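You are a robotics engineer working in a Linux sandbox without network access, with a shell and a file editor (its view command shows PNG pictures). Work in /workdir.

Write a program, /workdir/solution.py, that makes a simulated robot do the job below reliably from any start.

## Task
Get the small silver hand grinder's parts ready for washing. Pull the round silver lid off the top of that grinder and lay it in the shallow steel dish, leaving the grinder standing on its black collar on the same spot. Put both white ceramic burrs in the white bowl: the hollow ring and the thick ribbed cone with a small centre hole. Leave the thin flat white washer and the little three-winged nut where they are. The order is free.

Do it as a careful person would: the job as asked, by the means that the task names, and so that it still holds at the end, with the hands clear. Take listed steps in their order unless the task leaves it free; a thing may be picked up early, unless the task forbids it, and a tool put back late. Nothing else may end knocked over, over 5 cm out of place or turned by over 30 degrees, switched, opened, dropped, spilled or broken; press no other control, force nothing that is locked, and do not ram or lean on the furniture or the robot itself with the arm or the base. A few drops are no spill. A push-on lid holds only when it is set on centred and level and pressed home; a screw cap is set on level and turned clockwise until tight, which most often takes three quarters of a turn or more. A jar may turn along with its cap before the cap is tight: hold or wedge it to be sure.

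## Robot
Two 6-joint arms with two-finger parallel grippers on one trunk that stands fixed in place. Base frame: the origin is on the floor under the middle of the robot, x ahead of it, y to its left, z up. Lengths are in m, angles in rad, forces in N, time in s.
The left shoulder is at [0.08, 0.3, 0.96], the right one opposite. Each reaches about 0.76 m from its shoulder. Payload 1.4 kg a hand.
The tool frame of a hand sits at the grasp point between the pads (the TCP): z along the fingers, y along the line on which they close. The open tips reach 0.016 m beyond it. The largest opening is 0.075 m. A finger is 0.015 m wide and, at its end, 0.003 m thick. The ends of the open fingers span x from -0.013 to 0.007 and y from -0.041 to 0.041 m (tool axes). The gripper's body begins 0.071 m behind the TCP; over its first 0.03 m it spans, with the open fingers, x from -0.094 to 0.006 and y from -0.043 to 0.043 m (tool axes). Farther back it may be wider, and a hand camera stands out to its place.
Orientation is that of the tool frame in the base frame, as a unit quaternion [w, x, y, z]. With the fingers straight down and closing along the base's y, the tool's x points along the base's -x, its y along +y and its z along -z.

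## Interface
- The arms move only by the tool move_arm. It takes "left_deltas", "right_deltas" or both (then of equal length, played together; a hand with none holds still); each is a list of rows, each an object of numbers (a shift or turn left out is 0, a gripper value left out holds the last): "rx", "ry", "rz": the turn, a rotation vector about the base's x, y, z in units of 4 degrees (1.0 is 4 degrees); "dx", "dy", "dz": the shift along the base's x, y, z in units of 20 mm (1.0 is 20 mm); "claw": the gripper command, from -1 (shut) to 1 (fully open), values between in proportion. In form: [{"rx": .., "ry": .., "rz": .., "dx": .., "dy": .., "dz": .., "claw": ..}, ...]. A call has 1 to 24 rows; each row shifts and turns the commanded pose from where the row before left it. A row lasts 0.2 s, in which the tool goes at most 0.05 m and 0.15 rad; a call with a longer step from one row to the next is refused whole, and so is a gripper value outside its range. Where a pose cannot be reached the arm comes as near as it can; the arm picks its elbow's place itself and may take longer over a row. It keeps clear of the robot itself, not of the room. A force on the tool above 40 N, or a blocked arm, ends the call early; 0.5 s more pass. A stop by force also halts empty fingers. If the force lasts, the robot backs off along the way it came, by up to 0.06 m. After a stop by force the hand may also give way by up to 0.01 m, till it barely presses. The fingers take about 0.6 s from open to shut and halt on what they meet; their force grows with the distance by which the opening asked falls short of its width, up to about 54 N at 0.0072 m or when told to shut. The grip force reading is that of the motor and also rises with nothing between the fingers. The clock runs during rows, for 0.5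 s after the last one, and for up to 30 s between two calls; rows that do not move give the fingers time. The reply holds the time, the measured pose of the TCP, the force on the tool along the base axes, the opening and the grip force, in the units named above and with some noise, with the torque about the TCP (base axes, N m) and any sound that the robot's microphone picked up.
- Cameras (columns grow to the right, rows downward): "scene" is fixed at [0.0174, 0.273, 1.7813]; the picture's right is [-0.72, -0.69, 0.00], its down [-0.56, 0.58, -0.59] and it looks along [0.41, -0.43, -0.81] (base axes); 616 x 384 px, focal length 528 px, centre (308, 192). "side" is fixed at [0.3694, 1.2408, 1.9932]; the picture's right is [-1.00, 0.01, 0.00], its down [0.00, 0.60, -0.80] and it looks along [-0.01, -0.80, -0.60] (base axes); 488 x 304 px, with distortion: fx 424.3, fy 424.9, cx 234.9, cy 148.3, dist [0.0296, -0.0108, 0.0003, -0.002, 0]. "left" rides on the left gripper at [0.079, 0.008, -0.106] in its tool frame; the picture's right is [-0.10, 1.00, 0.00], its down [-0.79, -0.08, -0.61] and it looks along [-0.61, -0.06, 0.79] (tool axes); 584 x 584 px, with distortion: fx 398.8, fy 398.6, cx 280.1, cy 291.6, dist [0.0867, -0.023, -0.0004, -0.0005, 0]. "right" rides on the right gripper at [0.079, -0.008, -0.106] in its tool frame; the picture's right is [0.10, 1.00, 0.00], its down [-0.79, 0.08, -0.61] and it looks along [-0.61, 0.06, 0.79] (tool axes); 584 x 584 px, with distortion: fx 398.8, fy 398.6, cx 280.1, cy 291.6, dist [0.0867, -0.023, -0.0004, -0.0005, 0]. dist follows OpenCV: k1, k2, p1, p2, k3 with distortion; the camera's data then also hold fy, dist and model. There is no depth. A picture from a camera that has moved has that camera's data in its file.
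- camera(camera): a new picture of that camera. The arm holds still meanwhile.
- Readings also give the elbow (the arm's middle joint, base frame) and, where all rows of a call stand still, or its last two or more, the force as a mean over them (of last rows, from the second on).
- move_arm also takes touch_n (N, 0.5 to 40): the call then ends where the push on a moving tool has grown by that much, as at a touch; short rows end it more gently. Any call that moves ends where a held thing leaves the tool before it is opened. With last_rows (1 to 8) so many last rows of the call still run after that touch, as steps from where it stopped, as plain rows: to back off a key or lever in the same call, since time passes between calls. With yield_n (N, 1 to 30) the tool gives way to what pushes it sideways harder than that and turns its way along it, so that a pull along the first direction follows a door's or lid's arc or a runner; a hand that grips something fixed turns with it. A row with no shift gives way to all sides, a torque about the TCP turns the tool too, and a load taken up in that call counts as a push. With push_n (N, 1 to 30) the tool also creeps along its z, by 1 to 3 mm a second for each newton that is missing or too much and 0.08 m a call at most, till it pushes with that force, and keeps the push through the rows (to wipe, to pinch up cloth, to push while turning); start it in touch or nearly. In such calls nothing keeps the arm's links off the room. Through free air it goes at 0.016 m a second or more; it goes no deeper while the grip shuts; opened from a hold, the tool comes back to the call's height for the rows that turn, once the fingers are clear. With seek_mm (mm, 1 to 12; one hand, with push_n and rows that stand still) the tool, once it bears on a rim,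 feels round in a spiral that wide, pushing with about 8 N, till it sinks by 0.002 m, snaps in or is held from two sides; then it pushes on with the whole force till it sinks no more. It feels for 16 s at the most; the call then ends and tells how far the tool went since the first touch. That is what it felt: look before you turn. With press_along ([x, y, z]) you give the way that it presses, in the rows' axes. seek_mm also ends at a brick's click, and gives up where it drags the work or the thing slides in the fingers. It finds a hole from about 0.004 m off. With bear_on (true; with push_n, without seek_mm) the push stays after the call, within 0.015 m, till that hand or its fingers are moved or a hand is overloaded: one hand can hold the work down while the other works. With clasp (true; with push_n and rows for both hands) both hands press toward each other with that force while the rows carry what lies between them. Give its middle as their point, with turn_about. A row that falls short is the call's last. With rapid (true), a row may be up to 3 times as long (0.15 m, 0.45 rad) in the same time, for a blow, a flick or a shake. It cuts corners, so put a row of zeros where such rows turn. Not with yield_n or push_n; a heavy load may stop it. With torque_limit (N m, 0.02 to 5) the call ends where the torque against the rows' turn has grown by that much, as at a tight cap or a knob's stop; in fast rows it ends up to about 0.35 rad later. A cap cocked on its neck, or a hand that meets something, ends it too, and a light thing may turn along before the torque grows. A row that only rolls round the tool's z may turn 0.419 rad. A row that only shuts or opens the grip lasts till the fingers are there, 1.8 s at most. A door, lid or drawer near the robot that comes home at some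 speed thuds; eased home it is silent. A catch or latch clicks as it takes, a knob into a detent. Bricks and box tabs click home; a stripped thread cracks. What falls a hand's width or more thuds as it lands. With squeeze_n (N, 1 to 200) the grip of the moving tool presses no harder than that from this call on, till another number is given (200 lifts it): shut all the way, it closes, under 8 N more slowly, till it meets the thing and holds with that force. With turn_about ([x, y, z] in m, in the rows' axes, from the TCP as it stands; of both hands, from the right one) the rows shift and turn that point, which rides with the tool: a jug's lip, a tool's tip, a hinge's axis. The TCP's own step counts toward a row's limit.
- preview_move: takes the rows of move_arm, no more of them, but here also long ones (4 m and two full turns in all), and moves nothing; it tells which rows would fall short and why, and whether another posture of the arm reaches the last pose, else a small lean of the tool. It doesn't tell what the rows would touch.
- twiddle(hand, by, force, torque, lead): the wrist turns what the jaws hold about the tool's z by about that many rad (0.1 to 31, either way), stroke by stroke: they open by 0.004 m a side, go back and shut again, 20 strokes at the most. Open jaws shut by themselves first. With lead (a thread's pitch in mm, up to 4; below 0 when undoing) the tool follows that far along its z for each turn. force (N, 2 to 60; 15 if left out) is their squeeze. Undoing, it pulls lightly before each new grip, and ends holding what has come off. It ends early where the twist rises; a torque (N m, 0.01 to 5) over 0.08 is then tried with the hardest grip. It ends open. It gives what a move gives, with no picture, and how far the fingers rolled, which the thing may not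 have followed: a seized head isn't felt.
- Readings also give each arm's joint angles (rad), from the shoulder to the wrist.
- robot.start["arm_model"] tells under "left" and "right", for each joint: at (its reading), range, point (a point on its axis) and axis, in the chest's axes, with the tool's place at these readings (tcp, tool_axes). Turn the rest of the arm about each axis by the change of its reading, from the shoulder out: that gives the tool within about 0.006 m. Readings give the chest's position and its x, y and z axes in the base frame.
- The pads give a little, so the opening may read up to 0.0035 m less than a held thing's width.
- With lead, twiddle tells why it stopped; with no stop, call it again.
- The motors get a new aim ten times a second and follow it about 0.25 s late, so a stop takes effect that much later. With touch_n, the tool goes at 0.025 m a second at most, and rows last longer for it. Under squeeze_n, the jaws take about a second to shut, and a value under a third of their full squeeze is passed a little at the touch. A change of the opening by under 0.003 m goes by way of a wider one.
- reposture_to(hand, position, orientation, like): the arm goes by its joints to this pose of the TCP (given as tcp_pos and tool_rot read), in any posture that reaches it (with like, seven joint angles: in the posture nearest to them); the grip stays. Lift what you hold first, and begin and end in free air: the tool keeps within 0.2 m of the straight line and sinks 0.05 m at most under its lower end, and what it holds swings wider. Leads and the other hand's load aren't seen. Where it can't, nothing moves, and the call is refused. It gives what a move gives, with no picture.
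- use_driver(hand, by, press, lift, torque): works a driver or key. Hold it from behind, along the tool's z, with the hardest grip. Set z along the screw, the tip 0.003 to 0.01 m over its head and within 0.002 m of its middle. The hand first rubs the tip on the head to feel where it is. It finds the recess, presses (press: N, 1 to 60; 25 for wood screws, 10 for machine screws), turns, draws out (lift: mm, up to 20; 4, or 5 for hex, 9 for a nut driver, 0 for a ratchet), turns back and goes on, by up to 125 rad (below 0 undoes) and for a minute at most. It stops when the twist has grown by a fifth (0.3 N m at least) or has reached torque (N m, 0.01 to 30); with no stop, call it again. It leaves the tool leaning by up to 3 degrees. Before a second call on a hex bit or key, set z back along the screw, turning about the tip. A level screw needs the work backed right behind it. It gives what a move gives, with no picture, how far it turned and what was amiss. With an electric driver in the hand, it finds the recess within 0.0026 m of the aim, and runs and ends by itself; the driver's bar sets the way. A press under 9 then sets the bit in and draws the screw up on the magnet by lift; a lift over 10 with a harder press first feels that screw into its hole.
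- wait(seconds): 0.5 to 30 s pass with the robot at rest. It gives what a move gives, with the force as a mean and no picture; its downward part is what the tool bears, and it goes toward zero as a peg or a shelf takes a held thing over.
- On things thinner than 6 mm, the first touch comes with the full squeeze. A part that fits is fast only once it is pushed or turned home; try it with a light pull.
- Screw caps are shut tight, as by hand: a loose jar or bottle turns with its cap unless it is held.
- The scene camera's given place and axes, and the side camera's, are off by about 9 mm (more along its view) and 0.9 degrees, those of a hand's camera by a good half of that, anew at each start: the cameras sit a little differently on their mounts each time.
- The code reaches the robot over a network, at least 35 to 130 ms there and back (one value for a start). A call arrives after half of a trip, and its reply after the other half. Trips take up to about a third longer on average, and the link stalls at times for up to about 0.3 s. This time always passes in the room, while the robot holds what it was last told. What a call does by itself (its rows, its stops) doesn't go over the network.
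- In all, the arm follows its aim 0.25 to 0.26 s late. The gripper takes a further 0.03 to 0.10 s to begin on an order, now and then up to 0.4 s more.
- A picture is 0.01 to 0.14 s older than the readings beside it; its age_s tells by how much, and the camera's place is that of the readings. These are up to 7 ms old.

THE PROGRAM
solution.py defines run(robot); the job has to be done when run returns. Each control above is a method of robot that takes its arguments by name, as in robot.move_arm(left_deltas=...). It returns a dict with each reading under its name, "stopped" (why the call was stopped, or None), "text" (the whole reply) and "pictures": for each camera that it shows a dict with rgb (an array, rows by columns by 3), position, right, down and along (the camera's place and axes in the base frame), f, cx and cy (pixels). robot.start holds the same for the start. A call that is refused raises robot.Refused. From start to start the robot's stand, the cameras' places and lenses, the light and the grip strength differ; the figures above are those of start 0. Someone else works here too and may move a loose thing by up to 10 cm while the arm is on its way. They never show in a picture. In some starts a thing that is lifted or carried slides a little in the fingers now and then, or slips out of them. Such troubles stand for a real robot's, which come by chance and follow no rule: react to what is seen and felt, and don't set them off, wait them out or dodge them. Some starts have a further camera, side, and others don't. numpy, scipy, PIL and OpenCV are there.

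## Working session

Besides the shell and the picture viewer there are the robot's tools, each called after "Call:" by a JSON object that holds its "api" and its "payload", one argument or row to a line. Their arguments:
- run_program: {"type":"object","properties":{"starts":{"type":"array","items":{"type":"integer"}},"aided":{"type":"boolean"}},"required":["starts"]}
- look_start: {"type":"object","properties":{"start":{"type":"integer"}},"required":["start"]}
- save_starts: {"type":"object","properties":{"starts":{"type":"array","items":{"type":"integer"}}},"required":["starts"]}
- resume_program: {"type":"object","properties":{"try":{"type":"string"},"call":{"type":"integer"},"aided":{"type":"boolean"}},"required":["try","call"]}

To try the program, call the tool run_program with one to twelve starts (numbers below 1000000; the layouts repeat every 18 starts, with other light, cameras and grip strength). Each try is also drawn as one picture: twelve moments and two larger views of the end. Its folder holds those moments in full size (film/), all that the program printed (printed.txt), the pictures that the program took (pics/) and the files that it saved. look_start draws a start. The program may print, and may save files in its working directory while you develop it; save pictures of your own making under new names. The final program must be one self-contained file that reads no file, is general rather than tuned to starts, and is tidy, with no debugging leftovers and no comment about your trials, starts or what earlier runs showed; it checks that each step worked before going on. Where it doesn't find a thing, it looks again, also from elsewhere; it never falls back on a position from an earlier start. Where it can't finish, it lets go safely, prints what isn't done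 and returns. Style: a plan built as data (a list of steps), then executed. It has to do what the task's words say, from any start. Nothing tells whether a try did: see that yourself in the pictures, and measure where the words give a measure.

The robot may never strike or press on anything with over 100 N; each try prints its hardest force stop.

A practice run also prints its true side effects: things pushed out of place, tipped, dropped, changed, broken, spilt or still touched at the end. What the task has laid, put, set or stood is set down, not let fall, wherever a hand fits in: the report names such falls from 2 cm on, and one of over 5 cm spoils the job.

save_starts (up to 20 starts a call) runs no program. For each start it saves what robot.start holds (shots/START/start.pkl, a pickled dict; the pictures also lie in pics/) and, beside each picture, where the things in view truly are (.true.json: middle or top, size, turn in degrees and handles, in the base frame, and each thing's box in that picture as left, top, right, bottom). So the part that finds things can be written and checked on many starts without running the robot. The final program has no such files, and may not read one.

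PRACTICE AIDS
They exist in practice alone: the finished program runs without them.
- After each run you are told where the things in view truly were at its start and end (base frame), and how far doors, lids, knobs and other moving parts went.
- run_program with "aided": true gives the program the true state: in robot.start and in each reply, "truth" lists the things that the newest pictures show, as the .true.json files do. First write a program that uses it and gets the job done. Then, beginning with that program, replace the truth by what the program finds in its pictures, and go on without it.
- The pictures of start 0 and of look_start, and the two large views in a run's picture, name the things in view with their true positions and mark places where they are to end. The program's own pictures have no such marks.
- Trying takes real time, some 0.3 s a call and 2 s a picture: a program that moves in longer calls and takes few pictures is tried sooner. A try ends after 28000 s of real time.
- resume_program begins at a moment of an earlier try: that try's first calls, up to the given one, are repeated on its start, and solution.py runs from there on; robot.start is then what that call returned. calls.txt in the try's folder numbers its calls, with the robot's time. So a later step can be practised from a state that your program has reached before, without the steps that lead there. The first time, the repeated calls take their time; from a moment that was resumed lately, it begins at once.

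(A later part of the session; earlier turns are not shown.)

```bash
cd /workdir/dev; wc -l p*.py logger.py; cat p4_job.py
```

```text
  340 p1_vision.py
  175 p2_world.py
  172 p3_arm.py
  533 p4_job.py
   97 logger.py
 1317 total
from p3_arm import *  #DEV


def cloud(*parts):
    """Points all over convex parts, each given by its corners in mm."""
    points = np.vstack([np.linspace(a, b, int(np.linalg.norm(np.subtract(a, b)) / 2) + 2)
                        for part in parts for a, b in combinations(part, 2)])
    corners = np.vstack(parts)
    return np.vstack([corners, points[np.unique(np.rint(points / 6), axis=0, return_index=True)[1]]]) * MM


# Cuts through a finger: x of its back edge, z there and at its straight edge, and its thickness.
CUTS = ((-7, 12, 16, 3), (-29, -14, -14, 8), (-45, -32, -32, 16), (-88, -54, -54, 23))
FINGER_CLOUD = cloud(*[[(x, y, z) for back, z_back, z_edge, thick in pair for x, z in ((back, z_back), (7, z_edge)) for y in (0, thick)]
                       for pair in zip(CUTS, CUTS[1:])])
TIP = np.array([7, 0, 16]) * MM


def palm_cloud(lens):
    housing = np.array(list(product((-11, 11), (-11, 11), (-24, 0)))) @ turn([0, -37.5 * DEG, 0]).T
    return cloud(list(product((-94, 6), (-43, 43), (-66, -88))), list(product((-72, -16), (-26, 26), (-88, -200))),
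                 [(0, 0, -118), lens / MM + [0, 0, -12]], housing + lens / MM)


# How a thing is taken: the point of the pads on its axis, the height of the tips over its foot, its width and the squeeze.
Grip = namedtuple('Grip', 'pad tips width squeeze')
GRIPS = {'ring': Grip(np.array([1, 0, 7]) * MM, 3 * MM, 38 * MM, 20),
         'cone': Grip(np.array([1, 0, 7]) * MM, 3 * MM, 28 * MM, 20),
         'lid': Grip(np.array([1, 0, 7]) * MM, 3 * MM, 47 * MM, 25),
         'grinder': Grip(np.array([1, 0, 11]) * MM, 45 * MM, 46.5 * MM, 200)}
LID_FOOT = 93 * MM          # on the grinder
PULL_GRIP = Grip(np.array([7, 0, 9]) * MM, LID_FOOT, 47 * MM, 25)
HOLD_PITCH = 65 * DEG       # steeper, the holding fingers stand in the way of the pulling ones
SKIM = 10 * MM              # how high the grinder is carried
BERTH = 0.04                # the room kept on long moves, over which the readings' error changes
HOVER, CLEAR, NEAR = 0.07, 0.045, 0.025   # counted back along the fingers: the first look, the straight stretch, the last look


def gripping(grip, foot, yaw, pitch):
    axes = leaning(*np.broadcast_arrays(yaw, pitch))
    return pose_of(foot - (axes @ grip.pad) * [1, 1, 0] + UP * (grip.tips - (axes @ TIP)[..., 2:]), axes)


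def grid(*ranges):
    return [axis.ravel() for axis in np.meshgrid(*ranges)]


def heading(way):
    return np.arctan2(way[..., 1], way[..., 0])


def narrowed(room, measure):
    """Rooms cut down to a further measure, which is taken only where there is some room left."""
    room, good = room.copy(), np.flatnonzero(room > 0)
    for some in np.array_split(good, len(good) // 300 + 1) if len(good) else ():
        room[some] = np.minimum(room[some], measure(some))
    return room


def cheapest(poses, costs, judge, enough):
    """The pose with the most room less cost, and that merit. judge() gives the room at some poses."""
    best, merit = None, -np.inf
    for some in np.array_split(np.argsort(costs), len(costs) // 120 + 1):
        if enough - costs[some[0]] <= merit:
            break
        room = np.minimum(judge(poses[some]), enough)
        merits = np.where(room > 2 * MM, room - costs[some], -np.inf)
        if merits.max() > merit:
            best, merit = poses[some[merits.argmax()]], merits.max()
    return best, merit


def toll(room):
    return np.where(room > 3 * MM, (0.015 / np.clip(room, 3 * MM, 0.03)) ** 2, np.inf)


class Job:
    """What the robot knows and does. The left hand holds the grinder, the right one pulls its lid."""

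    def __init__(self, robot):
        self.left, self.right = self.arms = [Arm(robot, name, self.hear) for name in ('left', 'right')]
        self.world = World([arm.eye for arm in self.arms])
        self.palms = {arm: palm_cloud(arm.eye.told[0]) for arm in self.arms}
        self.looked = {arm: arm.read for arm in self.arms}
        self.wood = []          # spots seen to be on the table
        self.loads = {}         # for a hand, the name of what it holds and the pose of that in the tool frame
        self.inside = {}        # for a thing, the vessel that it lies in
        self.lid_on = True
        self.home = None        # the grinder's pose before it was touched

    def hear(self, reply):
        for arm in self.arms:
            arm.note(reply)

    # Seeing

    def masked(self, arm, picture):
        view = View(picture)
        for part in both_fingers(FINGER, arm.opening) + [GRIPPER] + ([self.load_cloud(arm)] if arm in self.loads else []):
            view.hide(arm.eye.from_tool(part))
        return view

    def look(self, arm, *wanted):
        self.picture, world = arm.photo(), self.world
        way, swing = np.linalg.norm(difference(self.looked[arm], arm.read).reshape(2, 3), axis=1)
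        self.looked[arm], across = arm.read, arm.read[:3, 1]
        world.loosen(arm.name, np.diag(np.repeat([MM + 0.02 * way + 0.005 * swing, 0.3 * DEG + 0.04 * way + 0.035 * swing], 3)))
        world.loosen(arm.name, np.r_[cross(across, arm.read[:3, :3] @ [0.044, 0, 0.24]), across][None] * 0.7 * DEG)
        away = [name for name, _ in self.loads.values() if name not in wanted] + list(self.inside)
        seen = world.study(arm.eye, self.masked(arm, self.picture), wanted, away)
        for each in self.arms:
            each.error = world[each.name]
        LOG.looked(self, arm, None, seen)  #DEV
        return seen

    def seek(self, name, arms):
        """Looks for a thing from one place after another, first where it was and then all over the table."""
        spots = [self.world[name]] * 2 if name in self.world.known else []
        spots += [np.r_[TABLE_MIDDLE + [x, y], TABLE] for x, y in ((0, 0.1), (0, -0.1), (-0.1, 0.25), (-0.1, -0.25))]
        for count, spot in enumerate(spots):
            if count == len(spots) - 4:
                self.world.forget(name)
            arm = min(arms, key=lambda arm: np.linalg.norm(spot - arm.links.points[0]) * (-1 if count == 1 else 1))
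            yaw = heading(arm.outward(spot)) + (-1) ** count * 20 * DEG
            try:
                self.travel(arm, self.within_reach(arm, pose_of(spot + turn(UP * yaw) @ [-0.1, 0, 0.17], leaning(yaw, 12 * DEG))))
            except NoWay:
                continue
            found = name in self.look(arm, name)
            self.travel(arm, self.rest(arm))
            if found:
                return
        raise Trouble(f'the {name} is not to be seen')

    def watch_grinder(self, picture):
        """Measures how the grinder sits in the holding hand."""
        view, pose, mount = View(picture), self.loads[self.left][1], pose_of(*self.left.eye.mount)
        fits = []
        for swing, slide in product((0, -7, 7, -14, 14), (0, -5, 5, -10, 10, -16)):
            guess = np.linalg.inv(mount) @ pose_of(0, turn([0, swing * DEG, 0])) @ pose @ pose_of(UP * slide * MM, np.eye(3))
            fits.append(Sighting(view, HELD_GRINDER, guess[:3, 3], guess[:3, 2]))
            if fits[-1].score() > 0.7:
                break
        fit = max(fits, key=Sighting.score)
        if fit.score() > 0.45:
            self.loads[self.left] = 'grinder', self.in_hand(fit.match(self.standing), pose)
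        now = self.held_pose(self.left)  #DEV
        print('   held %.2f' % fit.score(), len(fits), 'in hand', fmt(difference(self.first_hold, self.loads[self.left][1])), 'foot', np.round((now[:3, 3] - self.home[:3, 3]) * 1e3, 1), 'tilt', np.round(now[:2, 2] / DEG, 2), LOG.true('grinder'))  #DEV
        return fit.score() > 0.45

    def in_hand(self, fit, guess):
        """A pose in the left tool's frame, shifted and tilted onto a sighting."""
        place, axes = self.left.eye.mount
        return pose_of(place + axes @ fit.foot, turn(cross(guess[:3, 2], axes @ fit.axis)) @ guess[:3, :3])

    def gauge_grinder(self):
        """The held grinder's shift and tilt from how it stood, measured against the picture that was taken then."""
        arm, picture, mount = self.left, self.left.photo(), pose_of(*self.left.eye.mount)
        guess = difference(np.eye(4), np.linalg.inv(self.home_camera) @ moved(arm.read, self.home_error) @ mount)
        camera = self.home_camera @ moved(np.eye(4), self.backdrop.locate(View(picture), guess))
        arm.error = difference(arm.read, camera @ np.linalg.inv(mount))
        print('   backdrop', fmt(arm.error - self.home_error), 'lead', fmt(arm.lead - self.home_lead))  #DEV
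        self.watch_grinder(picture)
        return difference(self.home, self.held_pose(arm))

    # Planning

    def held_pose(self, arm):
        return arm.pose @ self.loads[arm][1]

    def holding(self, poses):
        """The left hand's poses that bring the grinder into the given ones."""
        return poses @ np.linalg.inv(self.loads[self.left][1])

    def load_cloud(self, arm):
        name, pose = self.loads[arm]
        return placed(self.world.shapes[name].solid(np.array([MM, 0, 0]), UP) - [MM, 0, 0], pose)

    def hand_cloud(self, arm, opening):
        return np.vstack(both_fingers(FINGER_CLOUD, opening) + [self.palms[arm]])

    def room(self, arm, poses, opening, ignore=()):
        """For each pose, the least distance from the hand and its load to the table, the things and the other hand."""
        world, other = self.world, self.arms[arm is self.left]
        points = self.hand_cloud(arm, opening)
        bonus = np.zeros(len(points))
        if arm in self.loads:
            load = self.load_cloud(arm)
            points, bonus = np.vstack([points, load]), np.r_[bonus, np.full(len(load), 4 * MM)]
        points = placed(points, poses)
        room = np.inf if 'table' in ignore else 0.7 * (placed(self.palms[arm], poses)[..., 2].min(1) - TABLE)
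        held = {name: self.held_pose(each)[:3, 3] for each, (name, _) in self.loads.items()}
        for name in world.known - set(ignore) - set(self.loads.get(arm, ())[:1]):
            foot = held.get(name, world[name])
            if name in self.inside:
                foot = world[self.inside[name]] + UP * world.shapes[self.inside[name]].wall
            room = np.minimum(room, (world.shapes[name].distance(points - foot) + bonus).min(1))
        if other.name not in ignore:
            tree = cKDTree(placed(self.hand_cloud(other, other.opening), other.pose))
            room = np.minimum(room, tree.query(points, distance_upper_bound=BERTH)[0].min(1))
        return room

    def way_in(self, arm, poses, opening, ignore=()):
        """The room and the arm's slack on the last stretch to each pose, whichever is less."""
        room = np.full(len(poses), np.inf)
        for back in (0, CLEAR, 0.015, 0.03):
            room = narrowed(room, lambda some: arm.slack(backed(poses[some], back)) + 0.05 * back)
            room = narrowed(room, lambda some: self.room(arm, backed(poses[some], back), opening, ignore) + 0.05 * back)
        return room

    def choose_grip(self, arm, name):
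        grip, foot = GRIPS[name], self.world[name]
        swing, pitch = grid(np.arange(-84, 85, 6) * DEG, np.arange(10, 56, 3) * DEG)
        poses = gripping(grip, foot, heading(arm.outward(foot)) + swing, pitch)
        costs = 0.004 * np.abs(swing) + 0.012 * np.abs(pitch - 22 * DEG)
        return cheapest(poses, costs, lambda poses: self.way_in(arm, poses, grip.width + 0.02, [name]), 0.02)

    def choose_release(self, arm, floor):
        """A pose from which the load is let go, as level and as close over a spot as the hand can bring it."""
        swing, pitch, ahead, rise = grid(np.arange(-45, 46, 15) * DEG, np.arange(10, 61, 4) * DEG,
                                         np.arange(0, 13, 4) * MM, np.arange(2, 33, 3) * MM)
        yaw = heading(arm.outward(floor)) + swing
        axes = leaning(yaw, pitch)
        load = self.load_cloud(arm) @ np.swapaxes(axes, 1, 2)
        place = floor - load.mean(1) * [1, 1, 0] + np.c_[ahead * np.cos(yaw), ahead * np.sin(yaw), rise - load[..., 2].min(1)]
        tilt = np.arccos(np.clip(axes[:, 2] @ self.loads[arm][1][:3, 2], -1, 1))
        costs = 0.002 * np.abs(swing) + 0.006 * tilt + 0.1 * ahead + 0.25 * rise
        return cheapest(pose_of(place, axes), costs, lambda poses: self.way_in(arm, poses, arm.opening + 0.008), 0.007)

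    def inland(self, spots):
        """How far spots lie inside the part of the table that has been seen."""
        edges = ConvexHull(np.vstack(self.wood)).equations
        return -(spots[:, :2] @ edges[:, :2].T + edges[:, 2]).max(1)

    def choose_hold(self):
        """A grip on the grinder, and the way from there to a place where the other hand can come from the opposite side."""
        left, right, grip = self.left, self.right, GRIPS['grinder']
        steps = np.stack(grid(np.arange(-22, 5), np.arange(-12, 13), np.arange(-22, 5)), 1)
        spots, yaws = self.world['grinder'] + steps * [0.01, 0.01, 0], steps[:, 2] * 5 * DEG
        holds, first = gripping(grip, spots, yaws, HOLD_PITCH), np.flatnonzero(~steps[:, :2].any(1))
        inland = np.where(steps[:, :2].any(1), self.inland(spots) - 0.025, np.inf)
        slack = narrowed(np.where(inland > 0, np.inf, 0), lambda some: 0.5 * left.slack(holds[some]))
        self.loads[left] = 'grinder', np.linalg.inv(holds[0]) @ pose_of(spots[0], np.eye(3))
        room = narrowed(np.where(slack > 0, np.inf, 0), lambda some: self.room(left, holds[some], grip.width, ['right', 'table']))
        del self.loads[left]
        tolls, source = toll(slack) + toll(room) + 0.3 * toll(inland), len(steps)
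        a, b = cKDTree(steps).query_pairs(1.8, output_type='ndarray').T
        prices = np.r_[np.linalg.norm(steps[a] - steps[b], axis=1) * np.maximum(tolls[a], tolls[b]),
                       15 * (tolls[first] + toll(self.way_in(left, holds[first], WIDEST, ['grinder', 'right', 'table'])))]
        graph = coo_matrix((prices, (np.r_[a, first], np.r_[b, np.full(len(first), source)])), (source + 1,) * 2)
        costs, before = dijkstra(graph, False, source, True)
        last, apart, pitch = grid(np.flatnonzero(costs[:-1] < np.inf), np.array([180, 175, 170]) * DEG, np.array([45, 55]) * DEG)
        pulls = gripping(PULL_GRIP, spots[last] + UP * SKIM, yaws[last] + apart, pitch)
        reach = np.where(yaws[last] < -60 * DEG, np.inf, 0)
        for tried in (backed(pulls, CLEAR), shifted(pulls, UP * 0.06)):
            reach = narrowed(reach, lambda some: right.slack(tried[some]))
        costs = costs[last] + 10 * tolls[last] + 30 * toll(reach) + 50 * (np.pi - apart) + 10 * pitch
        if not np.isfinite(costs).any():
            return None
        best = costs.argmin()
        way = [last[best]]
        while before[way[0]] != source:
            way.insert(0, before[way[0]])
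        self.way, self.pull = pose_of(spots[way], turn(np.outer(yaws[way], UP))), (yaws[last[best]] + apart[best], pitch[best])
        print('  pull plan', round(costs[best]), np.round(spots[way[-1]], 3), 'yaws', round(yaws[way[0]] / DEG), round(yaws[way[-1]] / DEG), np.array(self.pull) / DEG, 'reach', round(reach[best], 3), 'slack', np.round(2e3 * slack[way][[0, -1]]), round(2e3 * slack[way].min()), 'room', np.round(1e3 * room[way][[0, -1]]), round(1e3 * room[way].min()), 'inland', round(inland[way[-1]] + 0.025, 3), len(way))  #DEV
        return holds[way[0]]

    # Moving

    @staticmethod
    def within_reach(arm, pose):
        poses = shifted(pose, np.outer(np.arange(0, -0.25, -0.005), arm.outward(pose[:3, 3])))
        return poses[np.minimum(arm.slack(poses), 0.008).argmax()]

    def lookout(self, arm, goal):
        """A pose behind a goal from which to look at it, raised until the hand can safely arrive there."""
        for rise in np.arange(0, 0.05, 0.005):
            pose = self.within_reach(arm, shifted(backed(goal, HOVER), UP * rise))
            if self.room(arm, pose[None], arm.opening)[0] > 0.9 * BERTH:
                break
        return pose

    def rest(self, arm):
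        side = 1 if arm is self.left else -1
        return pose_of([0.36, 0.23 * side, 1.12], leaning(-30 * DEG * side, 28 * DEG))

    def travel(self, arm, goal):
        """Goes to a pose, over the things if they are in the way."""
        start, options = arm.pose, []
        for rise in np.arange(0, 0.2, 0.02):
            top = min(start[2, 3], goal[2, 3]) + rise
            corners = [self.within_reach(arm, shifted(pose, UP * (top - pose[2, 3]))) for pose in (start, goal) if top > pose[2, 3]]
            way = track([start, *corners, goal], 0.012)
            room, count = self.room(arm, way, arm.opening), np.arange(len(way))
            wanted = np.minimum(np.minimum(min(room[0], 0.02) + 0.002 * count, room[-1] + 0.002 * count[::-1]), BERTH)
            lack = np.max(wanted - room) if arm.slack(way[1:]).min() > -3 * MM else np.inf
            options.append((max(lack, 2 * MM), rise, room[2:].min(initial=room[-1]), corners))
            if lack <= 2 * MM:
                break
        lack, rise, least, corners = min(options)
        print('   travel', arm.name, round(lack, 3), rise, round(least, 3))  #DEV
        if lack > 0.012 or least <= 0:
            raise NoWay(f'there is no free way for the {arm.name} arm')
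        arm.move(*corners, goal, stride=0.02 if arm in self.loads else 0.03)

    @staticmethod
    def settle(arm, goal, play):
        """Creeps to a goal against the joints' friction. play: what may be missed along the hand, across it and upward."""
        def off():
            return np.abs(difference(arm.pose, goal)[:3] @ turn(UP * heading(goal[:3, 2])) / play).max()

        for tries in range(10):
            if off() < 1 and min(play) < 2 * MM:
                arm.wait(0.7)
            if off() < 1:
                break
            miss = difference(arm.pose, goal)
            arm.nudge(miss * min(0.8, 0.004 / np.linalg.norm(miss[:3])))
        print('  settle', tries, np.round(difference(arm.pose, goal)[:3] @ turn(UP * heading(goal[:3, 2])) * -1e3, 1))  #DEV
        return off() < 2

    def approach(self, arm, name, choose, opening, play, locate=None):
        """Brings the hand to a pose at a thing, looking on the way and choosing anew where the thing has moved."""
        goal = None
        for _ in range(5):
            goal, spot = choose() if goal is None else goal, self.world[name].copy()
            if goal is None:
                raise NoWay(f'the {arm.name} hand cannot get at the {name}')
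            print('  goal', name, np.round(goal[:3, 3], 3), 'yaw', round(heading(goal[:3, 2]) / DEG), 'pitch', round(np.arccos(-goal[2, 2]) / DEG))  #DEV
            self.travel(arm, self.lookout(arm, goal))
            if opening and abs(arm.opening - opening) > 3 * MM:
                arm.claw(opening)
            seen = self.look(arm, name)
            if name not in seen:
                self.seek(name, [arm])
                goal = None
                continue
            first, goal, spot = goal, choose(), self.world[name].copy()
            if goal is None or np.linalg.norm(difference(first, goal) * np.repeat([1, 0.1], 3)) > 0.025:
                continue
            for back in (NEAR, 0):
                there = backed(shifted(goal, (locate(seen[name]) if locate and name in seen else self.world[name]) - spot), back)
                arm.move(*([backed(there, CLEAR - NEAR)] if back else []), there, stride=0.008 if back else 0.004)
                if not self.settle(arm, there, np.maximum(play, 0.15 * back)):
                    break
                if not back:
                    return
                seen = self.look(arm, name)
                if np.linalg.norm(self.world[name] - spot) > 0.012 or (opening and name not in seen):
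                    break
            self.withdraw(arm, HOVER - back)
            goal = None
        raise Trouble(f'the {arm.name} hand does not come to rest at the {name}')

    def withdraw(self, arm, distance=HOVER):
        """Backs out along the fingers."""
        straight = backed(arm.pose, distance - HOVER + CLEAR)
        arm.move(straight, self.within_reach(arm, backed(straight, HOVER - CLEAR)), stride=0.01)

    def grasp(self, arm, name, grip, pose):
        """Shuts the fingers on a thing that has the given pose in the tool frame."""
        opening = arm.opening
        arm.claw(0, squeeze_n=grip.squeeze)
        print('  grasp', name, arm.opening)  #DEV
        if not grip.width - 0.005 < arm.opening < grip.width + 0.002:
            arm.claw(opening)
            self.withdraw(arm)
            raise Trouble(f'the {name} is not between the fingers')
        self.loads[arm] = name, shifted(pose, [0, -pose[1, 3], 0])

    def release(self, arm, opening):
        name = self.loads[arm][0]
        self.world.put(name, self.held_pose(arm)[:3, 3], (0.004, 0.004, 0.002))
        del self.loads[arm]
        arm.claw(opening)

    def park(self, arm):
        self.travel(arm, self.rest(arm))
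        arm.claw(WIDEST)
        self.look(arm)

    def carry(self, way):
        """Takes the grinder along a way, upright and just clear of the table."""
        arm = self.left
        for part in [way[:1], *np.array_split(way[1:], len(way) // 5 + 1)]:
            poses = self.holding(shifted(part, UP * SKIM))
            arm.move(*poses, stride=0.008)
            self.settle(arm, poses[-1], np.array([5, 5, 3]) * MM)
            self.look(arm)
            self.watch_grinder(self.picture)

    def pick(self, name):
        arm, grip = max(self.arms, key=lambda arm: self.choose_grip(arm, name)[1]), GRIPS[name]
        self.approach(arm, name, lambda: self.choose_grip(arm, name)[0], grip.width + 0.02, np.array([2, 3, 1.5]) * MM)
        arm.photo()  #DEV
        self.grasp(arm, name, grip, np.linalg.inv(arm.pose) @ pose_of(self.world[name], np.eye(3)))
        arm.move(shifted(arm.pose, UP * 0.012), stride=0.008)
        self.withdraw(arm, HOVER - 0.01)
        return arm

    def lay(self, arm, vessel):
        name, floor = self.loads[arm][0], UP * self.world.shapes[vessel].wall
        self.approach(arm, vessel, lambda: self.choose_release(arm, self.world[vessel] + floor)[0], None, np.full(3, 2.5 * MM))
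        arm.photo()  #DEV
        self.release(arm, arm.opening + 0.008)
        self.inside[name] = vessel
        self.withdraw(arm)
        self.look(arm, vessel)

    # Steps

    def survey(self):
        for arm in self.arms:
            arm.move(pose_of(np.r_[arm.pose[:2, 3], 1.05], leaning(0, 10 * DEG)), self.rest(arm))
            views, openings = [], []
            for opening in (0.038, WIDEST):
                arm.claw(opening)
                views.append(View(arm.photo()))
                openings.append(arm.opening)
            arm.eye.calibrate(views, openings)
            self.look(arm, *set(SHAPES) - {'lid'})
            self.wood.append(self.world.wood(arm.eye, self.masked(arm, self.picture)))
        for name in {'bowl', 'grinder', 'dish', 'ring', 'cone'} - self.world.known:
            self.seek(name, self.arms)

    def put_away(self, name, vessel):
        holders = [arm for arm, load in self.loads.items() if load[0] == name]
        arm = holders[0] if holders else self.pick(name)
        self.lay(arm, vessel)
        if name == 'lid':
            self.park(arm)

    def hold_grinder(self):
        arm, grip = self.left, GRIPS['grinder']
        self.approach(arm, 'grinder', self.choose_hold, WIDEST, np.array([1.5, 1.5, 2.5]) * MM)
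        fit = self.look(arm, 'grinder')['grinder']
        self.standing = fit = Sighting(View(self.picture), HELD_GRINDER, fit.foot, fit.axis)
        view = self.masked(arm, self.picture)
        for part in both_fingers(FINGER, grip.width) + both_fingers(FINGER, 0.06):
            view.hide(arm.eye.from_tool(part))
        view.hide(SHAPES['grinder'].solid(fit.foot, fit.axis), 10)
        self.backdrop = Backdrop(view, fit.foot, fit.axis)
        self.way = shifted(self.way, self.world['grinder'] - self.way[0][:3, 3])
        self.home = self.way[0]
        pose = self.in_hand(fit, np.linalg.inv(arm.pose) @ self.home)
        hand = self.home @ np.linalg.inv(pose)
        self.home_error, self.home_camera = difference(arm.read, hand), hand @ pose_of(*arm.eye.mount)
        self.first_hold = pose  #DEV
        self.grasp(arm, 'grinder', grip, pose)
        self.home_lead = arm.lead
        print('  home error', fmt(self.home_error - arm.error), 'lead', fmt(self.home_lead))  #DEV
        self.carry(self.way)

    def pull_lid(self):
        holder, arm, world = self.left, self.right, self.world
        world.put('grinder', self.held_pose(holder)[:3, 3], (0.005, 0.005, 0.004))

        def locate(fit):
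            place, axes = arm.eye.pose(fit.view, arm.error)
            self.lid_spot = place + axes @ (fit.foot + LID_FOOT * fit.axis)
            return self.lid_spot - LID_FOOT * UP

        def parted():
            return (np.linalg.inv(self.held_pose(holder)) @ self.held_pose(arm))[2, 3]

        self.approach(arm, 'grinder', lambda: gripping(PULL_GRIP, world['grinder'], *self.pull), PULL_GRIP.width + 0.014,
                      np.array([1.5, 2, 1]) * MM, locate)
        arm.photo()  #DEV
        self.grasp(arm, 'lid', PULL_GRIP, np.linalg.inv(arm.pose) @ pose_of(self.lid_spot, np.eye(3)))
        seated, level = parted(), {each: each.pose for each in self.arms}
        for _ in range(14):
            for each, rise in ((holder, 0), (arm, 0.006)):
                each.nudge(np.r_[UP * rise, 0.8 * difference(each.pose, level[each])[3:]])
            print('  pull', round((parted() - seated) * 1e3, 1), fmt(difference(level[holder], holder.pose)), fmt(difference(level[arm], arm.pose)), arm.force, holder.force, arm.opening, 'pop' in arm.reply['text'])  #DEV
            if parted() - seated > 0.012:
                break
        else:
            raise Trouble('the lid does not come off')
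        self.lid_on, world.shapes['grinder'] = False, OPEN_GRINDER
        world.known.add('lid')
        arm.move(shifted(level[arm], UP * max(arm.pose[2, 3] - level[arm][2, 3], holder.pose[2, 3] - level[holder][2, 3] + 0.025)), stride=0.008)
        self.withdraw(arm, HOVER - 0.01)
        holder.move(level[holder], stride=0.004)

    def return_grinder(self):
        self.carry(self.way[::-1])

    def stand_grinder(self):
        """The grinder balances on the tip of its shaft: it is let go only when it is plumb, the table bears it,
        and the arm's joints are as relaxed as before they took its weight, so that the hand does not spring away."""
        arm = self.left
        self.gauge_grinder()
        for tries in range(12):
            goal = self.holding(self.home)
            arm.move(goal, stride=0.003)
            for nudges in range(8):
                miss = difference(self.held_pose(arm), self.home)
                if np.linalg.norm(miss[3:5]) < 0.4 * DEG and miss[2] > -1.5 * MM:
                    break
                arm.nudge(0.7 * difference(arm.pose, goal))
            print('  level', nudges, fmt(-miss))  #DEV
            arm.nudge(self.home_lead - arm.lead)
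            arm.wait(0.7)
            miss = self.gauge_grinder()
            if np.linalg.norm(miss[3:5]) < (0.6 + 0.08 * tries) * DEG and miss[2] < (0.8 + 0.15 * tries) * MM:
                break
        p0 = arm.pose  #DEV
        self.release(arm, WIDEST)
        arm.wait(1.5)
        print('  RELEASED', tries, fmt(miss), 'jump', fmt(difference(p0, arm.pose)))  #DEV
        self.withdraw(arm)
        self.look(arm, 'grinder')
        self.park(arm)


def fmt(d): return np.round(d * np.repeat([1e3, 1 / DEG], 3), 1)  #DEV


PLAN = [('find the things', Job.survey),
        ('put the ring burr in the bowl', Job.put_away, 'ring', 'bowl'),
        ('put the cone burr in the bowl', Job.put_away, 'cone', 'bowl'),
        ('hold the grinder', Job.hold_grinder),
        ('pull the lid off', Job.pull_lid),
        ('lay the lid in the dish', Job.put_away, 'lid', 'dish'),
        ('bring the grinder back', Job.return_grinder),
        ('stand the grinder on its spot', Job.stand_grinder)]


def run(robot):
    job = LOG.job()
    for words, step, *names in PLAN:
        if LOG.step(job, words): continue  #DEV
        step(job, *names)
```

```bash
cd /workdir/dev; cat p3_arm.py; cat logger.py; cat build.py; cat rep.sh
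```

```text
from p2_world import *  #DEV


# Poses are 4 x 4 matrices, and most functions take a stack of them as well.
def pose_of(place, axes):
    pose = np.zeros(np.broadcast_shapes(np.shape(place)[:-1], np.shape(axes)[:-2]) + (4, 4))
    pose[..., :3, :3], pose[..., :3, 3], pose[..., 3, 3] = axes, place, 1
    return pose


def placed(points, pose):
    return points @ np.swapaxes(pose[..., :3, :3], -1, -2) + pose[..., None, :3, 3]


def shifted(pose, shift):
    return pose_of(pose[..., :3, 3] + shift, pose[..., :3, :3])


def backed(pose, distance):
    return shifted(pose, -distance * pose[..., :3, 2])


def leaning(yaw, pitch):
    """Tool axes with the pads closing level and the fingers leaning forward from straight down by pitch."""
    return turn(np.multiply.outer(yaw, UP)) @ turn(np.multiply.outer(pitch, [0, -1, 0])) @ np.diag([-1.0, 1, -1])


def difference(first, second):
    """The shift and the turn that lead from one pose to another."""
    return np.concatenate([second[..., :3, 3] - first[..., :3, 3],
                           angle(second[..., :3, :3] @ np.swapaxes(first[..., :3, :3], -1, -2))], -1)


def moved(pose, change):
    return pose_of(pose[..., :3, 3] + change[..., :3], turn(change[..., 3:]) @ pose[..., :3, :3])


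def track(poses, stride):
    """Poses along the straight lines through the given ones, no more than a stride apart."""
    stack = [poses[0][None]]
    for first, second in zip(poses, poses[1:]):
        change = difference(first, second)
        count = int(max(np.linalg.norm(change[:3]), 0.25 * np.linalg.norm(change[3:])) / stride) + 1
        stack.append(moved(first, np.outer(np.arange(1, count + 1) / count, change)))
    return np.concatenate(stack)


class Trouble(Exception):
    """A step did not work."""


class NoWay(Trouble):
    """No move was found for it."""


class Linkage:
    """The kinematics of one arm."""

    def __init__(self, model, chest, chest_axes):
        self.used = [low < high for low, high in model['range']]
        self.rest, self.range = np.array(model['at'])[self.used], np.array(model['range'])[self.used]
        self.points = chest + np.array(model['point'])[self.used] @ chest_axes
        self.ways = unit(np.array(model['axis'])[self.used] @ chest_axes)
        self.tool = pose_of(chest + np.array(model['tcp']) @ chest_axes, turn(angle((np.array(model['tool_axes']) @ chest_axes).T)))

    def limits(self, elbow, margin):
        low, high = (self.range + [margin, -margin]).T
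        return np.r_[low[:2], elbow, low[3:]], high

    def forward(self, joints):
        """The tool's poses, and how they change with each joint."""
        frame, points, ways = np.eye(4), [], []
        for point, way, change in zip(self.points, self.ways, (joints - self.rest).T):
            axes = turn(np.multiply.outer(change, way))
            frame = frame @ pose_of(point - axes @ point, axes)
            points.append(frame[..., :3, :3] @ point + frame[..., :3, 3])
            ways.append(frame[..., :3, :3] @ way)
        frame, ways = frame @ self.tool, np.array(ways)
        return frame, np.moveaxis(np.concatenate([cross(ways, frame[..., :3, 3] - points), ways], -1), 0, -1)

    def inverse(self, poses, joints):
        """Joint angles for a stack of poses, and by how much they miss."""
        weight, joints = np.repeat([1, 0.2], 3), np.tile(joints, (len(poses), 1))
        for _ in range(12):
            here, slopes = self.forward(joints)
            miss, slopes = difference(here, poses) * weight, np.swapaxes(slopes, 1, 2) * weight
            step = np.linalg.solve(slopes @ np.swapaxes(slopes, 1, 2) + 5e-5 * np.eye(6), slopes @ miss[..., None])[..., 0]
            step /= np.maximum(np.abs(step).max(1, keepdims=True) / 0.5, 1)
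            joints = np.clip(joints + step, *self.limits(0.3, -0.2))
        return joints, np.linalg.norm(miss, axis=1)


class Arm:
    """One arm. Its poses are true ones: the readings corrected by what the cameras have shown."""

    FRICTION = np.array([3, 10, 10, 6, 3, 3]) * 1e-3    # how far a moving joint trails its aim
    SLANT = np.array([0, 0.6, 1.2, 0.9, np.pi / 2, 0])  # a working posture, to start the search for others from

    def __init__(self, robot, name, hear):
        self.robot, self.name, self.hear, start = robot, name, hear, robot.start
        self.links = Linkage(start['arm_model'][name], np.array(start['chest position']), np.array(start['chest axes']))
        self.note(start)
        self.aim, self.error, self.trend = self.read, np.zeros(6), np.zeros(6)
        self.eye = Eye(name, start['pictures'][name], self.read[:3, 3], self.read[:3, :3])

    def note(self, reply):
        w, x, y, z = reply[self.name + '_tool_rot']
        self.read = pose_of(reply[self.name + '_tcp_pos'], Rotation.from_quat([x, y, z, w]).as_matrix())
        self.joints = np.array(reply[self.name + '_joint angles'])[self.links.used]
        self.opening, self.reply = reply[self.name + '_gripper_width'], reply
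        self.force = np.array(reply[self.name + '_wrist_force'])  #DEV

    @property
    def pose(self):
        return moved(self.read, self.error)

    @property
    def lead(self):
        """How far the aim lies beyond the hand, which is how hard the soft joints pull."""
        return difference(self.read, self.aim)

    def outward(self, places):
        return unit((places - self.links.points[0]) * [1, 1, 0])

    def slack(self, poses):
        """Roughly how far the hand could still go from each pose before a joint ends or the elbow is too straight."""
        joints, miss = self.links.inverse(moved(poses, -self.error), self.SLANT)
        low, high = self.links.limits(0.45, 0)
        return 0.07 * np.minimum(joints - low, high - joints).min(1) - miss

    def photo(self):
        picture = self.robot.camera(camera=self.name)['pictures'][self.name]
        self.read = pose_of(*self.eye.reading(View(picture)))
        return picture

    def wait(self, seconds):
        self.hear(self.robot.wait(seconds=seconds))

    def send(self, rows, **options):
        for first in range(0, len(rows), 24):
            self.hear(self.robot.move_arm(**{self.name + '_deltas': rows[first:first + 24]}, **options))
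            if 'reach' in self.reply['text']: print('  REACH', [l for l in self.reply['text'].split('\n') if 'reach' in l])  #DEV
            if self.reply['stopped']:
                self.aim, self.trend = self.read, np.zeros(6)
                raise Trouble(f'the {self.name} arm was stopped ({self.reply["stopped"]})')

    def move(self, *poses, stride=0.03):
        """Goes through poses in straight lines. Each joint is aimed past its goal by what holds it back."""
        way = track([self.read] + [moved(pose, -self.error) for pose in poses], stride)
        joints = self.links.inverse(way, self.joints)[0]
        slopes, trends = self.links.forward(joints)[1], [self.trend]
        for change in np.diff(joints, axis=0):
            trends.append(np.clip(trends[-1] + change / (0.3 * self.FRICTION), -1, 1))
        leads = (slopes @ (np.array(trends) * self.FRICTION)[..., None])[..., 0]
        aims = track([self.aim, *moved(way, self.lead + leads - leads[0])[1:]], 0.035)
        self.trend = trends[-1]
        self.steer(aims)
        self.last = difference(poses[-1], self.pose) * np.repeat([1e3, 1 / DEG], 3)  #DEV
        LOG.moved(self)  #DEV

    def nudge(self, change):
        """Shifts the aim alone, whether the hand follows or not."""
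        self.trend = np.clip(self.trend + np.linalg.solve(self.links.forward(self.joints)[1], change) / self.FRICTION, -1, 1)
        self.steer(track([self.aim, moved(self.aim, change)], 0.004))

    def steer(self, aims):
        steps = difference(aims[:-1], aims[1:]) / np.repeat([0.02, 4 * DEG], 3)
        self.aim = aims[-1]
        self.send([dict(zip(('dx', 'dy', 'dz', 'rx', 'ry', 'rz'), step)) for step in steps.tolist()] + [{'dz': 0.0}])

    def claw(self, opening, **options):
        self.send([{'claw': float(np.clip(2 * opening / WIDEST - 1, -1, 1))}], **options)


import pickle, time, traceback, glob
np.set_printoptions(precision=4, suppress=True, linewidth=220)
TRUE_NAMES = {'ring burr': 'ring', 'cone burr': 'cone', 'cupping bowl': 'bowl', 'parts dish': 'dish', 'small coffee grinder': 'grinder',
              'catch cup': 'cup', 'click washer': 'washer', 'small grinder lid': 'lid'}


def _named():
    named = {k: v for k, v in globals().items() if isinstance(v, (type, Shape)) and not k.startswith('_')}
    named.update({'shape ' + k: v for k, v in SHAPES.items()})
    named['LOG'] = LOG
    return named


class _Saver(pickle.Pickler):
    def persistent_id(self, obj):
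        return self.ids.get(id(obj))


class _Loader(pickle.Unpickler):
    def persistent_load(self, key):
        return _named()[key]


class Logged:
    def __init__(self, robot):
        self.robot, self.start, self.Refused, self.log = robot, robot.start, robot.Refused, [('start', {}, robot.start)]
        self.notes, self.t0, self.file = [], time.process_time(), open('trace.txt', 'w')

    def __getattr__(self, name):
        def call(**kw):
            reply = getattr(self.robot, name)(**kw)
            self.log.append((name, kw, reply))
            return reply
        return call

    def truth(self):
        return {v: t for t in self.log[-1][2].get('truth', []) for k, v in TRUE_NAMES.items() if t['name'].endswith(k)}

    def true(self, name):
        t = self.truth().get(name)
        return t and (t['centre'], t['tilt'])

    def say(self, *a, **k):
        _print(f'{len(self.log) - 1:3d}', *a, file=self.file, flush=True)

    def step(self, job, words):
        """True if the step is to be skipped."""
        if self.skip_to:
            if words != self.skip_to:
                return True
            self.skip_to = None
        self.say('STEP', words, 'T%.0f' % max(r[2].get('time_s', 0) for r in self.log))
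        with open(f'snap_{len(self.log) - 1}.pkl', 'wb') as file:
            saver = _Saver(file)
            saver.ids = {id(v): k for k, v in _named().items()}
            saver.dump((job, words))

    def job(self):
        self.skip_to = None
        if self.start['time_s'] == 0:
            return Job(self)
        run, call = open('/workdir/dev/resume.txt').read().split()
        job, self.skip_to = _Loader(open(f'/workdir/runs/{run}/snap_{call}.pkl', 'rb')).load()
        self.log = [('old', {}, {})] * int(call) + self.log
        return job

    def looked(self, job, arm, view, seen):
        T, W = self.truth(), job.world
        def err(n):
            return ' (%.0f %.0f)' % tuple((W[n][:2] - T[n]['centre'][:2]) * 1e3) if n in T else ''
        self.say('look', arm.name[0], ' '.join('%.1f' % v for v in W[arm.name] * np.repeat([1e3, 1 / DEG], 3)), '|',
                 ' '.join(f"{n[:4]} {f.note[0]:.2f}/{f.note[1]:.0f}{'*' if f.note[2] else ''}{err(n)}" for n, f in seen.items()), 't%.0f' % (time.process_time() - self.t0))
        self.notes.append(dict(i=len(self.log) - 1, arm=arm.name, error=W[arm.name].copy(), mount=arm.eye.mount, told=arm.eye.told, opening=arm.opening,
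                               loads={a.name: l for a, l in job.loads.items()}, inside=dict(job.inside), things={n: W[n].copy() for n in W.known},
                               fits={n: (f.foot, f.axis, f.cov, f.note) for n, f in seen.items()}))

    def moved(self, arm):
        self.say('   move', arm.name[0], ' '.join('%.1f' % v for v in arm.last), 'F', arm.force, 'w', arm.opening)


_run, _print = run, print


def run(robot):
    global LOG, print
    robot = LOG = Logged(robot)
    print = LOG.say
    try:
        _run(robot)
    except Exception:
        print(traceback.format_exc())
        _print(traceback.format_exc()[-300:])
    finally:
        pickle.dump(robot.log, open('log.pkl', 'wb'))
        pickle.dump(robot.notes, open('notes.pkl', 'wb'))
import sys,re
final='--final' in sys.argv
parts=[a for a in sys.argv[1:] if not a.startswith('--')]
out=[]
for p in parts:
    for line in open('/workdir/dev/'+p+'.py').read().split('\n'):
        if re.match(r'from p\d_\w+ import',line): continue
        if final and line.rstrip().endswith('#DEV'): continue
        out.append(line)
s=re.sub(r'\n{4,}','\n\n\n','\n'.join(out)).rstrip()+'\n'
open('/workdir/solution.py','w').write(s)
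compile(s,'solution.py','exec')
print(len(s.split('\n')),'lines')
#!/bin/bash
# usage: rep.sh PREFIX [pattern]
cd /workdir/runs
for r in $1*; do echo "== $r"; grep "${2:-RELEASED\|REACH\|Trouble\|Error\|NoWay\|TROUBLE}" $r/trace.txt | cut -c1-${3:-170}; done
```

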